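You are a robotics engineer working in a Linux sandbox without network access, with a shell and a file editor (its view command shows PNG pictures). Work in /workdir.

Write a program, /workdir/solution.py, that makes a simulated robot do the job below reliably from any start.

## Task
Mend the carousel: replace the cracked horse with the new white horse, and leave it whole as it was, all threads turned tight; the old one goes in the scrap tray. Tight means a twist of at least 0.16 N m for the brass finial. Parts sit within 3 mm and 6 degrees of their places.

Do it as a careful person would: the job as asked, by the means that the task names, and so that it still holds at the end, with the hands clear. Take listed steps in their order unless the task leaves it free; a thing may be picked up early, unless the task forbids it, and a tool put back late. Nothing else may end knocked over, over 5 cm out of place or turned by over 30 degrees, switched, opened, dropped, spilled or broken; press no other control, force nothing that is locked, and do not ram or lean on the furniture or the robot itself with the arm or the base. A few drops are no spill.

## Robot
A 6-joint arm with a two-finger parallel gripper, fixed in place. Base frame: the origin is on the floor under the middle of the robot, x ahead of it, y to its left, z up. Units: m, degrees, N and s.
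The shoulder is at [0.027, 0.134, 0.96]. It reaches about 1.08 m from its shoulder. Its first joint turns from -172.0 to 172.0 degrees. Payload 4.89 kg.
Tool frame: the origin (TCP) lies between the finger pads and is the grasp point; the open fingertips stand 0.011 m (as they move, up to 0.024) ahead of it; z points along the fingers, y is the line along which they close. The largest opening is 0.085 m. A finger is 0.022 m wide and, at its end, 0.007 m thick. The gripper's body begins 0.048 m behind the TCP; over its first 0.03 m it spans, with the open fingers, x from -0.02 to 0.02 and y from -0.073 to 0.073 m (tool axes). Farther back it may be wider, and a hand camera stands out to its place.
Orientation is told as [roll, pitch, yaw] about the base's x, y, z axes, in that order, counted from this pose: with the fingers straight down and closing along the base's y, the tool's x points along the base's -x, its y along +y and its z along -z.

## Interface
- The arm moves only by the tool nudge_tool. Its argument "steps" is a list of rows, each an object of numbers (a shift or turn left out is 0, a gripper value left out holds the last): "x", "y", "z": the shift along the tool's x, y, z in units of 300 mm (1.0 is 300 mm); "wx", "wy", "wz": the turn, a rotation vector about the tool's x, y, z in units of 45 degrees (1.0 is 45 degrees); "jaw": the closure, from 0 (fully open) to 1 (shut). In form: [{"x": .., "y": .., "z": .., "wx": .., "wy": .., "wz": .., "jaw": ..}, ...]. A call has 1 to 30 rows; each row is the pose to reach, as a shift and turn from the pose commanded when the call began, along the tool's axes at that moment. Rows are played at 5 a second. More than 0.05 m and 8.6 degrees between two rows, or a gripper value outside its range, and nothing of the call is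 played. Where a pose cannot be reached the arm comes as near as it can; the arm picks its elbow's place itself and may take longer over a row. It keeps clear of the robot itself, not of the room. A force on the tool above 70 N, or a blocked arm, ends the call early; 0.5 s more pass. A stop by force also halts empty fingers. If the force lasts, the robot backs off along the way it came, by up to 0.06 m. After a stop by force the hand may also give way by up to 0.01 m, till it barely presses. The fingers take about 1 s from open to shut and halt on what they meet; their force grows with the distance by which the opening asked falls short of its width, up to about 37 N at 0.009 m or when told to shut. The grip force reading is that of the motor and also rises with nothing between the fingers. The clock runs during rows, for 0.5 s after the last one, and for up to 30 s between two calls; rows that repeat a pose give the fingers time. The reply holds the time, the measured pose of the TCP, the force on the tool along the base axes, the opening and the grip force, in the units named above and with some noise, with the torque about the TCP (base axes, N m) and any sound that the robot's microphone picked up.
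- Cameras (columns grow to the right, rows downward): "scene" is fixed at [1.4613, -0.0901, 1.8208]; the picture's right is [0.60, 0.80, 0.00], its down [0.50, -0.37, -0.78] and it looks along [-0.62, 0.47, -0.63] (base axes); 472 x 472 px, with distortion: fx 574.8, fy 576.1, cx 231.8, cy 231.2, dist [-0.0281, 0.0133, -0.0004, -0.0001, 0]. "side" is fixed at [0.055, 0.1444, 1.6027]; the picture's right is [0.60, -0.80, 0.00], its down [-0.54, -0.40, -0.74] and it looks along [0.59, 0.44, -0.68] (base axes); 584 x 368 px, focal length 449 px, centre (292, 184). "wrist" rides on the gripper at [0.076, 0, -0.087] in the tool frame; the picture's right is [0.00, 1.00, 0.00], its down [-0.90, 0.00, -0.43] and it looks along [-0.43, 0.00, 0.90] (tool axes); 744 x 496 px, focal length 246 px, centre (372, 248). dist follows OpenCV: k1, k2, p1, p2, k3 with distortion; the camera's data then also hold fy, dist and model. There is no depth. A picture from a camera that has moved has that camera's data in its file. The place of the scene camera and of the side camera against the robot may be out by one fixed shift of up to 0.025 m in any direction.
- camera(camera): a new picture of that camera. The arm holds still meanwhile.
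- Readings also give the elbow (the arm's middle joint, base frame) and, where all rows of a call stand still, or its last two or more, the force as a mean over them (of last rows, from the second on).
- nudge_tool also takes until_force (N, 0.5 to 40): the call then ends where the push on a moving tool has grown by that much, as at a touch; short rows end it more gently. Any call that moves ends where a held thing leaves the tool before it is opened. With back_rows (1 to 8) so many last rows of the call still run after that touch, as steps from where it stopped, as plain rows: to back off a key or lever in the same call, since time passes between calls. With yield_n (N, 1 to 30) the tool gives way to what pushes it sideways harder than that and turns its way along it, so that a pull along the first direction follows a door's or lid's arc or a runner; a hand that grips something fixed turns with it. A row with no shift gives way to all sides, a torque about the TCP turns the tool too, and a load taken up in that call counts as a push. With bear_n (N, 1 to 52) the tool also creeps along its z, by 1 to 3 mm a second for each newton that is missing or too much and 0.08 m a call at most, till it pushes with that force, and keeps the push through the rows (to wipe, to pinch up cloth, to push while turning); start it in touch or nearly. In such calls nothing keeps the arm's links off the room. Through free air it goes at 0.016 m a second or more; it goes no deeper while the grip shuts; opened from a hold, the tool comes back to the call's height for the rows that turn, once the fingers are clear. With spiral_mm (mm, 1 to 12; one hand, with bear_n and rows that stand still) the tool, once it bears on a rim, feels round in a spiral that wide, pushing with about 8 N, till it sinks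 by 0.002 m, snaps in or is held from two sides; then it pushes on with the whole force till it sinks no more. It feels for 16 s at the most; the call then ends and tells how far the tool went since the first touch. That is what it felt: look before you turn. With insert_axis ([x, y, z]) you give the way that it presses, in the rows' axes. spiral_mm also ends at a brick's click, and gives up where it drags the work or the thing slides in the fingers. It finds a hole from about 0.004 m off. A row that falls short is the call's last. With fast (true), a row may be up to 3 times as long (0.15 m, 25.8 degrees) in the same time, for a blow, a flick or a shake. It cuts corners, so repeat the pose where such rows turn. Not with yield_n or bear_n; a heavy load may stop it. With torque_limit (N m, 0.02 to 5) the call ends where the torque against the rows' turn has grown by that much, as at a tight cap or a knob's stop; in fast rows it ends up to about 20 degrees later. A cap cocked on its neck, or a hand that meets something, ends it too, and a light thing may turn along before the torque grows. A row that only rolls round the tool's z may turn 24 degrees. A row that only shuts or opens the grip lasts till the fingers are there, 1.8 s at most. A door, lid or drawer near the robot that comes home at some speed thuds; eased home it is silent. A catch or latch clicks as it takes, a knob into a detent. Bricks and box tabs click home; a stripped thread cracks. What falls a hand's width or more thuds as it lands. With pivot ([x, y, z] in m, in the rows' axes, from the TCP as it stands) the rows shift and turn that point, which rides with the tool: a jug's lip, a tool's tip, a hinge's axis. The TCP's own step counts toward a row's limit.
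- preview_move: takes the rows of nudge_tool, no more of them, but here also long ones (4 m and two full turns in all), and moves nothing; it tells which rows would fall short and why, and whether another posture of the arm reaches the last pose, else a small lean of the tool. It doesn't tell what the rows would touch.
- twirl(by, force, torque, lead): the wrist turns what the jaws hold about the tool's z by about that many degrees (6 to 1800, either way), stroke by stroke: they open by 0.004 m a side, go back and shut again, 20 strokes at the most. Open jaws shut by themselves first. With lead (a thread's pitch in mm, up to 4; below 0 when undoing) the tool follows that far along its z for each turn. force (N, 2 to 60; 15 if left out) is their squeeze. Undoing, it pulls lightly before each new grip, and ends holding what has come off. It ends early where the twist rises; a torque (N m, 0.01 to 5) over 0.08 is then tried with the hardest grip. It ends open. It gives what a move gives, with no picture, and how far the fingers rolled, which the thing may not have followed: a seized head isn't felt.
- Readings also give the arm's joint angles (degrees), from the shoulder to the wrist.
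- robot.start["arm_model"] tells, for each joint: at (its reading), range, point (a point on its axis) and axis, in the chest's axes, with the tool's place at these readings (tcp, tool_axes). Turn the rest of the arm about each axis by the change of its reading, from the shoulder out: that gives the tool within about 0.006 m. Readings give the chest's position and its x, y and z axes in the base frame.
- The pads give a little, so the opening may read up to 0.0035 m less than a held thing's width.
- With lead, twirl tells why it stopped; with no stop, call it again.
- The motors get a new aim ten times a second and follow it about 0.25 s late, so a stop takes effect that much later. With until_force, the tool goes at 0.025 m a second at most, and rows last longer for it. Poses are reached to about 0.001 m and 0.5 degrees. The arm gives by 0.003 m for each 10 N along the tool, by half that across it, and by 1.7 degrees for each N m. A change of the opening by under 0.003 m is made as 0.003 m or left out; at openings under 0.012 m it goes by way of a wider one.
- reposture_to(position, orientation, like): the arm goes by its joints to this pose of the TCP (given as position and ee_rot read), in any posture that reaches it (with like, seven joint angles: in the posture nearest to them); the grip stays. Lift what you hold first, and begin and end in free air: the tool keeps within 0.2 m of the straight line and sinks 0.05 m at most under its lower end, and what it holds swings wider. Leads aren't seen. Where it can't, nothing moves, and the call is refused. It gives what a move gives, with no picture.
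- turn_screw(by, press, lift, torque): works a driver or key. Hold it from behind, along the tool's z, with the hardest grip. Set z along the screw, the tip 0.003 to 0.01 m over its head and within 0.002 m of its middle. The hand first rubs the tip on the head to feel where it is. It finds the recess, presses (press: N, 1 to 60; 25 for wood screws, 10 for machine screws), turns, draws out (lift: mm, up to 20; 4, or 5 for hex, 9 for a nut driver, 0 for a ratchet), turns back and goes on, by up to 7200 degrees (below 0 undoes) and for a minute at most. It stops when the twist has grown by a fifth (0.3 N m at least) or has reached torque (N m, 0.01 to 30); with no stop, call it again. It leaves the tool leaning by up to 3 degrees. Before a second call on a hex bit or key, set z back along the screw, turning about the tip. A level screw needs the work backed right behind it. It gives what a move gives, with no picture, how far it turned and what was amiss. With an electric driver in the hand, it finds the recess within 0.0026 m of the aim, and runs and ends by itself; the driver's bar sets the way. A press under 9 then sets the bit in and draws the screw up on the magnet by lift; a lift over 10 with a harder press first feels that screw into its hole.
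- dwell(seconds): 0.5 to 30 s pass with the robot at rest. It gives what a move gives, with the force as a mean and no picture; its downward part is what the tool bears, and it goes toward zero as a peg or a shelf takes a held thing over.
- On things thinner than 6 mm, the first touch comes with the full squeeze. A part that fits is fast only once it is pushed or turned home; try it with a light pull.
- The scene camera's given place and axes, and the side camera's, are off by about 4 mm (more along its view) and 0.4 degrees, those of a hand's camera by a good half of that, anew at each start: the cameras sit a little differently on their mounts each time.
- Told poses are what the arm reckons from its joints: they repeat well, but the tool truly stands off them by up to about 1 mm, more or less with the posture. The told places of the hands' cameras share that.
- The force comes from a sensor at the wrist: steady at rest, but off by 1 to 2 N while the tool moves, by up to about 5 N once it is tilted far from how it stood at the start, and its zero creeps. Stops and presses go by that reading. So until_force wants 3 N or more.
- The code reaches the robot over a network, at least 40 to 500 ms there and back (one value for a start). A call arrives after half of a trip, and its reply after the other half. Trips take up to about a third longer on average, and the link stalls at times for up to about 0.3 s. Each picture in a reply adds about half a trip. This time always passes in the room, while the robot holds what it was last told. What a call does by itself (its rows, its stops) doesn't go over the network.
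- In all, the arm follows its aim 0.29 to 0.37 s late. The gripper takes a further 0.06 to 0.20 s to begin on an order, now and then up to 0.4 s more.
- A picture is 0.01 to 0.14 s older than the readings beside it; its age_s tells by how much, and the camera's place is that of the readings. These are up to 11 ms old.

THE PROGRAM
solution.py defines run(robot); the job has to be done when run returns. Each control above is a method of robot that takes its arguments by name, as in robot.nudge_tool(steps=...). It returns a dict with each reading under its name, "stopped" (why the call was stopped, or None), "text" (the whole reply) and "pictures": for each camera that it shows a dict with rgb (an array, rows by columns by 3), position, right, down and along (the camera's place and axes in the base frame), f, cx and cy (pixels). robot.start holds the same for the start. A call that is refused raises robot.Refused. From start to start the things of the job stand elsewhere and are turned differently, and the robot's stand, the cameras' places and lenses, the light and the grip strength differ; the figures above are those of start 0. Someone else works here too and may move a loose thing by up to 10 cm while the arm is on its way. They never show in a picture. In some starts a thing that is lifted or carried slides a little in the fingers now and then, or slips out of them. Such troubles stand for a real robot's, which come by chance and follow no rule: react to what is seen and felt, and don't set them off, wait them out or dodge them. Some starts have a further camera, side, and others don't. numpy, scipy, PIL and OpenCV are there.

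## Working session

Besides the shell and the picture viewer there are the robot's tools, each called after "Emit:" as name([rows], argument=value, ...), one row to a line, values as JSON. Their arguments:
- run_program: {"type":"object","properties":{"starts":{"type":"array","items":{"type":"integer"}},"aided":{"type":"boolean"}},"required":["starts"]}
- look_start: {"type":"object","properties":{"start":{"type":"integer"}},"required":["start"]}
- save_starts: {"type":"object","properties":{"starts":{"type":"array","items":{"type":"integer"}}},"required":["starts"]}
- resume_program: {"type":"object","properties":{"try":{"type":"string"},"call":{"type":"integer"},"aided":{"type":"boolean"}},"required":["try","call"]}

Start 0 reads:
time: 0.0
position: [0.4167, 0.2269, 1.2577]
ee_rot: [0.0, -0.2, 0.0]
force: [0.0, 0.0, 0.0]
torque: [0.0, 0.0, 0.0]
width: 0.0852
grasp_force: 0.0
joint angles: [14.0, -9.8, 0.0, 81.9, 72.2, 90.0, 13.9]
elbow: [-0.0119, -0.011, 1.3791]
chest position: [-0.0001, -0.0002, 0.9601]
chest axes: [[1.0, -0.0002, 0.0], [0.0002, 1.0, 0.0], [0.0, 0.0, 1.0]]
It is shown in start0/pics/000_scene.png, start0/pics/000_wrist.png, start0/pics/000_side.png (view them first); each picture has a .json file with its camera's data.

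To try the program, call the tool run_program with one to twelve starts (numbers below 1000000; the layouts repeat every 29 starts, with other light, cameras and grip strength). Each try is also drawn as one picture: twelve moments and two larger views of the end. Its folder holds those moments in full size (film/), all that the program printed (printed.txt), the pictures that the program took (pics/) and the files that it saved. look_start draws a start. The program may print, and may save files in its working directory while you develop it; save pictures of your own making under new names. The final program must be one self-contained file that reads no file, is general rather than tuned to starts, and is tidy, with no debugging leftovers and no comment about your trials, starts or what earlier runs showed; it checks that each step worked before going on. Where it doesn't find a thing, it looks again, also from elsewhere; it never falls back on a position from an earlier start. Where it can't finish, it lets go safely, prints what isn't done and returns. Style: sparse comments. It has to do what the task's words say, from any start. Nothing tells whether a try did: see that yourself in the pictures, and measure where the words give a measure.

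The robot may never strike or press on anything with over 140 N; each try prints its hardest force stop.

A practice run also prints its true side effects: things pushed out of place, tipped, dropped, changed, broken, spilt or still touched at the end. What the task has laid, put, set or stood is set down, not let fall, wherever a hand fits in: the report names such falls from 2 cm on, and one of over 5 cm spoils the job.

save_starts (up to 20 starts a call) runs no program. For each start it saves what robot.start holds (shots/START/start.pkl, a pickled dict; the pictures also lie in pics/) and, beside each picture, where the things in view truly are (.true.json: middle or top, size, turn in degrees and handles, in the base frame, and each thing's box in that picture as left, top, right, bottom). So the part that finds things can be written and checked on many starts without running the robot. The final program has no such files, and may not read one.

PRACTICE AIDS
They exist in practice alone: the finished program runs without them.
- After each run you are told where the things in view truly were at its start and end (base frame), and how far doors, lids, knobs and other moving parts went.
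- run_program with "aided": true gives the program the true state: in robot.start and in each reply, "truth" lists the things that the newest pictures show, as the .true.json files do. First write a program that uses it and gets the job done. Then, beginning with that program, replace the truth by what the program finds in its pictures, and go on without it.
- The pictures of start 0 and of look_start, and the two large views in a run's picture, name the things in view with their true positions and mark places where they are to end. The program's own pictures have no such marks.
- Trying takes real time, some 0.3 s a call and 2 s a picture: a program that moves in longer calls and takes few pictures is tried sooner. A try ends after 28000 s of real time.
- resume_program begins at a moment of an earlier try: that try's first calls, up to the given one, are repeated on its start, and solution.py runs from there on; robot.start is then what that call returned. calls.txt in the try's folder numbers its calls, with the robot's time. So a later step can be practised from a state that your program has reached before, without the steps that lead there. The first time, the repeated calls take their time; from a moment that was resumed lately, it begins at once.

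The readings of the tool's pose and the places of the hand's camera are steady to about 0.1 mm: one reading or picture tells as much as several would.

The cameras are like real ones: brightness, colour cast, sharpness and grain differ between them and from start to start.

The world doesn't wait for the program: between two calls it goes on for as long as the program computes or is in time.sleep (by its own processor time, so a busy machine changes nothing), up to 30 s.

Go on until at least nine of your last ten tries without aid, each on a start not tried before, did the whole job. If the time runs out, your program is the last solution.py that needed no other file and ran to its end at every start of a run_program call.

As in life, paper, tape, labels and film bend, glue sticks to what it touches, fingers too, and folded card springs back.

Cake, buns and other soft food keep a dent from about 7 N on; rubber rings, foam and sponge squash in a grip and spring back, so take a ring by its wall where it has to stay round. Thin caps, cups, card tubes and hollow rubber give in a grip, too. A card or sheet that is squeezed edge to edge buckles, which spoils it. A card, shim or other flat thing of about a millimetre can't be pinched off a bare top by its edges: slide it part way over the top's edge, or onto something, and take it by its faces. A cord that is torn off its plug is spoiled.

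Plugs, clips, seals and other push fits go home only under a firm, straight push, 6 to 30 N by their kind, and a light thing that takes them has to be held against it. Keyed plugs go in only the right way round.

```bash
cd /workdir; ls -laR . | head -50; cat start0/pics/*.json; nproc; free -g; python3 -V
```

```text
.:
total 16
drwxr-xr-x  4 agent agent 4096 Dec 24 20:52 .
drwxr-xr-x 22 root  root  4096 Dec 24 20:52 ..
drwxr-xr-x  2 agent agent 4096 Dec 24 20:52 pics
drwxr-xr-x  3 agent agent 4096 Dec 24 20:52 start0

./pics:
total 8
drwxr-xr-x 2 agent agent 4096 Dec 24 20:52 .
drwxr-xr-x 4 agent agent 4096 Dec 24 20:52 ..

./start0:
total 12
drwxr-xr-x 3 agent agent 4096 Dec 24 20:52 .
drwxr-xr-x 4 agent agent 4096 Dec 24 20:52 ..
drwxr-xr-x 2 agent agent 4096 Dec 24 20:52 pics

./start0/pics:
total 1200
drwxr-xr-x 2 agent agent   4096 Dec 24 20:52 .
drwxr-xr-x 3 agent agent   4096 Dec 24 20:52 ..
-rw-r--r-- 1 agent agent    277 Jan  1  1970 000_scene.json
-rw-r--r-- 1 agent agent 291566 Jan  1  1970 000_scene.png
-rw-r--r-- 1 agent agent    197 Jan  1  1970 000_side.json
-rw-r--r-- 1 agent agent 350556 Jan  1  1970 000_side.png
-rw-r--r-- 1 agent agent    195 Jan  1  1970 000_wrist.json
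-rw-r--r-- 1 agent agent 560685 Jan  1  1970 000_wrist.png
{"position": [1.4613, -0.0901, 1.8208], "right": [0.5976, 0.8018, 0.0], "down": [0.5023, -0.3743, -0.7795], "along": [-0.625, 0.4658, -0.6264], "f": 574.8, "cx": 231.8, "cy": 231.2, "fy": 576.1, "dist": [-0.0281, 0.0133, -0.0004, -0.0001, 0], "model": "radial", "age_s": 0.045}{"position": [0.055, 0.1444, 1.6027], "right": [0.5992, -0.8006, 0.0], "down": [-0.5406, -0.4047, -0.7375], "along": [0.5904, 0.4419, -0.6753], "f": 448.9, "cx": 292.0, "cy": 184.0, "age_s": 0.037}{"position": [0.3408, 0.2264, 1.3439], "right": [-0.0023, 1.0, 0.0009], "down": [0.9017, 0.0018, 0.4326], "along": [0.4326, 0.0018, -0.9017], "f": 246.3, "cx": 372.0, "cy": 248.0, "age_s": 0.019}2
               total        used        free      shared  buff/cache   available
Mem:               3           0           3           0           0           3
Swap:              0           0           0
Python 3.13.15
```

View /workdir/start0/pics/000_scene.png

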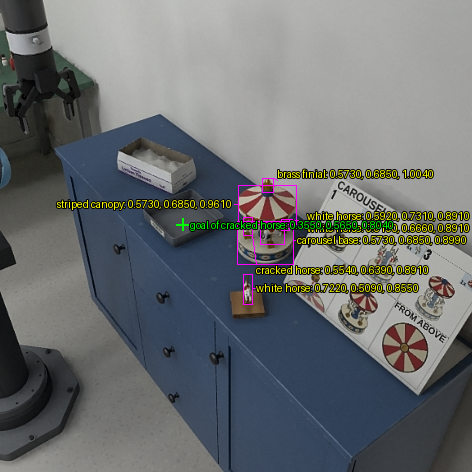

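View /workdir/start0/pics/000_wrist.png

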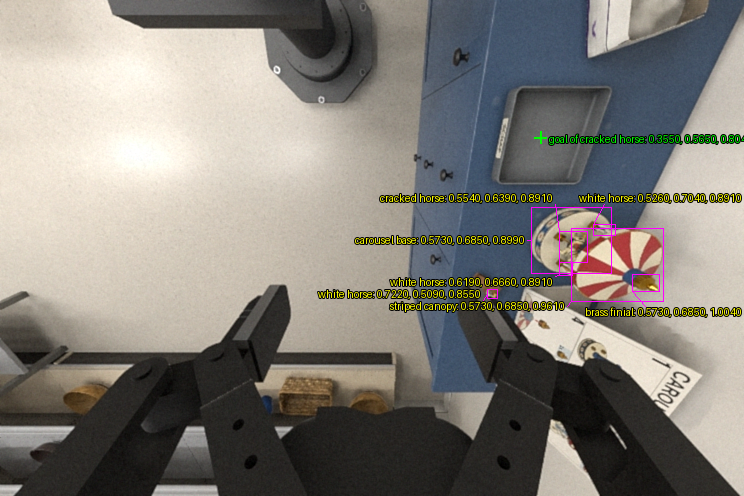

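View /workdir/start0/pics/000_side.png

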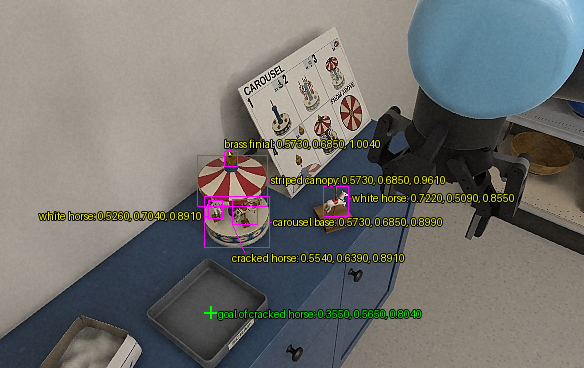

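Emit:
save_starts(starts=[0,1,2,3,4,5,6,7,8,9,10,11,12,13,14,15,16,17,18,19])

```text
shots/0: start.pkl, pics/000_scene.true.json, pics/000_wrist.true.json, pics/000_side.true.json
shots/1: start.pkl, pics/000_scene.true.json, pics/000_wrist.true.json, pics/000_side.true.json
shots/2: start.pkl, pics/000_scene.true.json, pics/000_wrist.true.json, pics/000_side.true.json
shots/3: start.pkl, pics/000_scene.true.json, pics/000_wrist.true.json, pics/000_side.true.json
shots/4: start.pkl, pics/000_scene.true.json, pics/000_wrist.true.json, pics/000_side.true.json
shots/5: start.pkl, pics/000_scene.true.json, pics/000_wrist.true.json, pics/000_side.true.json
shots/6: start.pkl, pics/000_scene.true.json, pics/000_wrist.true.json, pics/000_side.true.json
shots/7: start.pkl, pics/000_scene.true.json, pics/000_wrist.true.json, pics/000_side.true.json
shots/8: start.pkl, pics/000_scene.true.json, pics/000_wrist.true.json, pics/000_side.true.json
shots/9: start.pkl, pics/000_scene.true.json, pics/000_wrist.true.json, pics/000_side.true.json
shots/10: start.pkl, pics/000_scene.true.json, pics/000_wrist.true.json, pics/000_side.true.json
shots/11: start.pkl, pics/000_scene.true.json, pics/000_wrist.true.json, pics/000_side.true.json
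shots/12: start.pkl, pics/000_scene.true.json, pics/000_wrist.true.json, pics/000_side.true.json
shots/13: start.pkl, pics/000_scene.true.json, pics/000_wrist.true.json, pics/000_side.true.json
shots/14: start.pkl, pics/000_scene.true.json, pics/000_wrist.true.json, pics/000_side.true.json
shots/15: start.pkl, pics/000_scene.true.json, pics/000_wrist.true.json, pics/000_side.true.json
shots/16: start.pkl, pics/000_scene.true.json, pics/000_wrist.true.json, pics/000_side.true.json
shots/17: start.pkl, pics/000_scene.true.json, pics/000_wrist.true.json, pics/000_side.true.json
shots/18: start.pkl, pics/000_scene.true.json, pics/000_wrist.true.json, pics/000_side.true.json
shots/19: start.pkl, pics/000_scene.true.json, pics/000_wrist.true.json, pics/000_side.true.json
```

```bash
cd /workdir; ls -R shots | head -40; cat shots/0/pics/*scene*.true.json; pip list 2>/dev/null
```

```text
shots:
0
1
10
11
12
13
14
15
16
17
18
19
2
3
4
5
6
7
8
9

shots/0:
pics
start.pkl

shots/0/pics:
000_scene.json
000_scene.png
000_scene.true.json
000_side.json
000_side.png
000_side.true.json
000_wrist.json
000_wrist.png
000_wrist.true.json

shots/1:
pics
start.pkl
{"time_s": 0.0, "things": [{"name": "carousel base", "centre": [0.573, 0.685, 0.899], "size": [0.15, 0.15, 0.198], "yaw": -23.0, "tilt": 0, "foot_top_z": [0.8, 0.998], "box": [237, 221, 293, 264]}, {"name": "white horse", "centre": [0.722, 0.509, 0.855], "size": [0.06, 0.015, 0.101], "yaw": -32.0, "tilt": 0, "foot_top_z": [0.805, 0.906], "box": [243, 274, 252, 304]}, {"name": "white horse", "centre": [0.619, 0.666, 0.891], "size": [0.06, 0.015, 0.101], "yaw": 67.0, "tilt": 0, "foot_top_z": [0.841, 0.942], "box": [260, 222, 284, 244]}, {"name": "white horse", "centre": [0.592, 0.731, 0.891], "size": [0.06, 0.015, 0.101], "yaw": 157.0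, "tilt": 0, "foot_top_z": [0.841, 0.942], "box": [281, 219, 289, 230]}, {"name": "white horse", "centre": [0.526, 0.704, 0.891], "size": [0.06, 0.015, 0.101], "yaw": -113.0, "tilt": 0, "foot_top_z": [0.841, 0.942]}, {"name": "striped canopy", "centre": [0.573, 0.685, 0.961], "size": [0.149, 0.149, 0.055], "yaw": -23.0, "tilt": 0, "foot_top_z": [0.934, 0.989], "box": [238, 185, 296, 224]}, {"name": "brass finial", "centre": [0.573, 0.685, 1.004], "size": [0.025, 0.025, 0.03], "yaw": -23.0, "tilt": 0, "foot_top_z": [0.989, 1.019], "box": [262, 178, 273, 192]}, {"name": "cracked horse", "centre": [0.554, 0.639, 0.891], "size": [0.06, 0.015, 0.101], "yaw": -23.0, "tilt": 0, "foot_top_z": [0.841, 0.942], "box": [243, 217, 252, 235]}, {"name": "scrap tray", "top": [0.355, 0.565, 0.804], "size": [0.164, 0.164], "yaw": 0.0}]}
```

Emit:
save_starts(starts=[20,21,22,23,24,25,26,27,28])

```text
shots/20: start.pkl, pics/000_scene.true.json, pics/000_wrist.true.json, pics/000_side.true.json
shots/21: start.pkl, pics/000_scene.true.json, pics/000_wrist.true.json, pics/000_side.true.json
shots/22: start.pkl, pics/000_scene.true.json, pics/000_wrist.true.json, pics/000_side.true.json
shots/23: start.pkl, pics/000_scene.true.json, pics/000_wrist.true.json, pics/000_side.true.json
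shots/24: start.pkl, pics/000_scene.true.json, pics/000_wrist.true.json, pics/000_side.true.json
shots/25: start.pkl, pics/000_scene.true.json, pics/000_wrist.true.json, pics/000_side.true.json
shots/26: start.pkl, pics/000_scene.true.json, pics/000_wrist.true.json, pics/000_side.true.json
shots/27: start.pkl, pics/000_scene.true.json, pics/000_wrist.true.json, pics/000_side.true.json
shots/28: start.pkl, pics/000_scene.true.json, pics/000_wrist.true.json, pics/000_side.true.json
```

```bash
cd /workdir; python3 -c "
import pickle,numpy as np
s=pickle.load(open('shots/0/start.pkl','rb'))
for k,v in s.items():
    if k=='pictures':
        for c,p in v.items(): print(c,{a:(b if a!='rgb' else b.shape) for a,b in p.items()})
    else: print(k,v)
import cv2,scipy,PIL;print(cv2.__version__,scipy.__version__,np.__version__)
"; python3 -c "import matplotlib" ; python3 -c "import sklearn"; python3 -c "import torch"; python3 -c "import mujoco"; which gcc g++ cc
```

```text
stopped None
text time: 0.0
position: [0.4167, 0.2269, 1.2577]
ee_rot: [0.0, -0.2, 0.0]
force: [0.0, 0.0, 0.0]
torque: [0.0, 0.0, 0.0]
width: 0.0852
grasp_force: 0.0
joint angles: [14.0, -9.8, 0.0, 81.9, 72.2, 90.0, 13.9]
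elbow: [-0.0119, -0.011, 1.3791]
chest position: [-0.0001, -0.0002, 0.9601]
chest axes: [[1.0, -0.0002, 0.0], [0.0002, 1.0, 0.0], [0.0, 0.0, 1.0]]
time 0.0
position [0.4167, 0.2269, 1.2577]
ee_rot [0.0, -0.2, 0.0]
force [0.0, 0.0, 0.0]
torque [0.0, 0.0, 0.0]
width 0.0852
grasp_force 0.0
joint angles [14.0, -9.8, 0.0, 81.9, 72.2, 90.0, 13.9]
elbow [-0.0119, -0.011, 1.3791]
chest position [-0.0001, -0.0002, 0.9601]
chest axes [[1.0, -0.0002, 0.0], [0.0002, 1.0, 0.0], [0.0, 0.0, 1.0]]
scene {'position': array([ 1.4613, -0.0901,  1.8208]), 'right': array([0.5976, 0.8018, 0.    ]), 'down': array([ 0.5023, -0.3743, -0.7795]), 'along': array([-0.625 ,  0.4658, -0.6264]), 'f': 574.8, 'cx': 231.8, 'cy': 231.2, 'fy': 576.1, 'dist': array([-0.0281,  0.0133, -0.0004, -0.0001,  0.    ]), 'model': 'radial', 'age_s': 0.045, 'rgb': (472, 472, 3)}
wrist {'position': array([0.3408, 0.2264, 1.3439]), 'right': array([-2.3e-03,  1.0e+00,  9.0e-04]), 'down': array([0.9017, 0.0018, 0.4326]), 'along': array([ 0.4326,  0.0018, -0.9017]), 'f': 246.3, 'cx': 372.0, 'cy': 248.0, 'age_s': 0.019, 'rgb': (496, 744, 3)}
side {'position': array([0.055 , 0.1444, 1.6027]), 'right': array([ 0.5992, -0.8006,  0.    ]), 'down': array([-0.5406, -0.4047, -0.7375]), 'along': array([ 0.5904,  0.4419, -0.6753]), 'f': 448.9, 'cx': 292.0, 'cy': 184.0, 'age_s': 0.037, 'rgb': (368, 584, 3)}
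arm_model {'at': [13.97, -9.85, 0.0, 81.9, 72.21, 90.01, 13.93], 'range': [[-170.0, 170.0], [-95.0, 112.0], [0.0, 0.0], [2.0, 164.0], [-66.0, 273.0], [-170.0, 170.0], [-175.0, 175.0]], 'point': [[0.06, 0.0, 0.0], [0.0267, 0.1339, 0.0], [0.0267, 0.1339, 0.0], [-0.0122, -0.0108, 0.4187], [0.3497, 0.0793, 0.5395], [0.319, 0.2025, 0.5395], [0.4163, 0.2267, 0.4398]], 'axis': [[0.0, 0.0, 1.0], [-0.2415, 0.9704, 0.0], [0.0, 0.0, 0.0], [-0.2415, 0.9704, 0.0], [0.2415, -0.9704, 0.0], [-0.9704, -0.2415, -0.0027], [0.0026, 0.0005, -1.0]], 'slides': [False, False, False, False, False, False, False], 'tcp': [0.4167, 0.2268, 0.2977], 'tool_axes': [[-1.0, -0.0007, -0.0026], [-0.0007, 1.0, 0.0005], [0.0026, 0.0005, -1.0]]}
4.12.0 1.16.1 2.3.5Traceback (most recent call last):
  File "<string>", line 1, in <module>
    import matplotlib
ModuleNotFoundError: No module named 'matplotlib'
Traceback (most recent call last):
  File "<string>", line 1, in <module>
    import sklearn
ModuleNotFoundError: No module named 'sklearn'
Traceback (most recent call last):
  File "<string>", line 1, in <module>
    import torch
ModuleNotFoundError: No module named 'torch'
which: no gcc in (/usr/local/sbin:/usr/local/bin:/usr/sbin:/usr/bin:/sbin:/bin)
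which: no g++ in (/usr/local/sbin:/usr/local/bin:/usr/sbin:/usr/bin:/sbin:/bin)
which: no cc in (/usr/local/sbin:/usr/local/bin:/usr/sbin:/usr/bin:/sbin:/bin)
```

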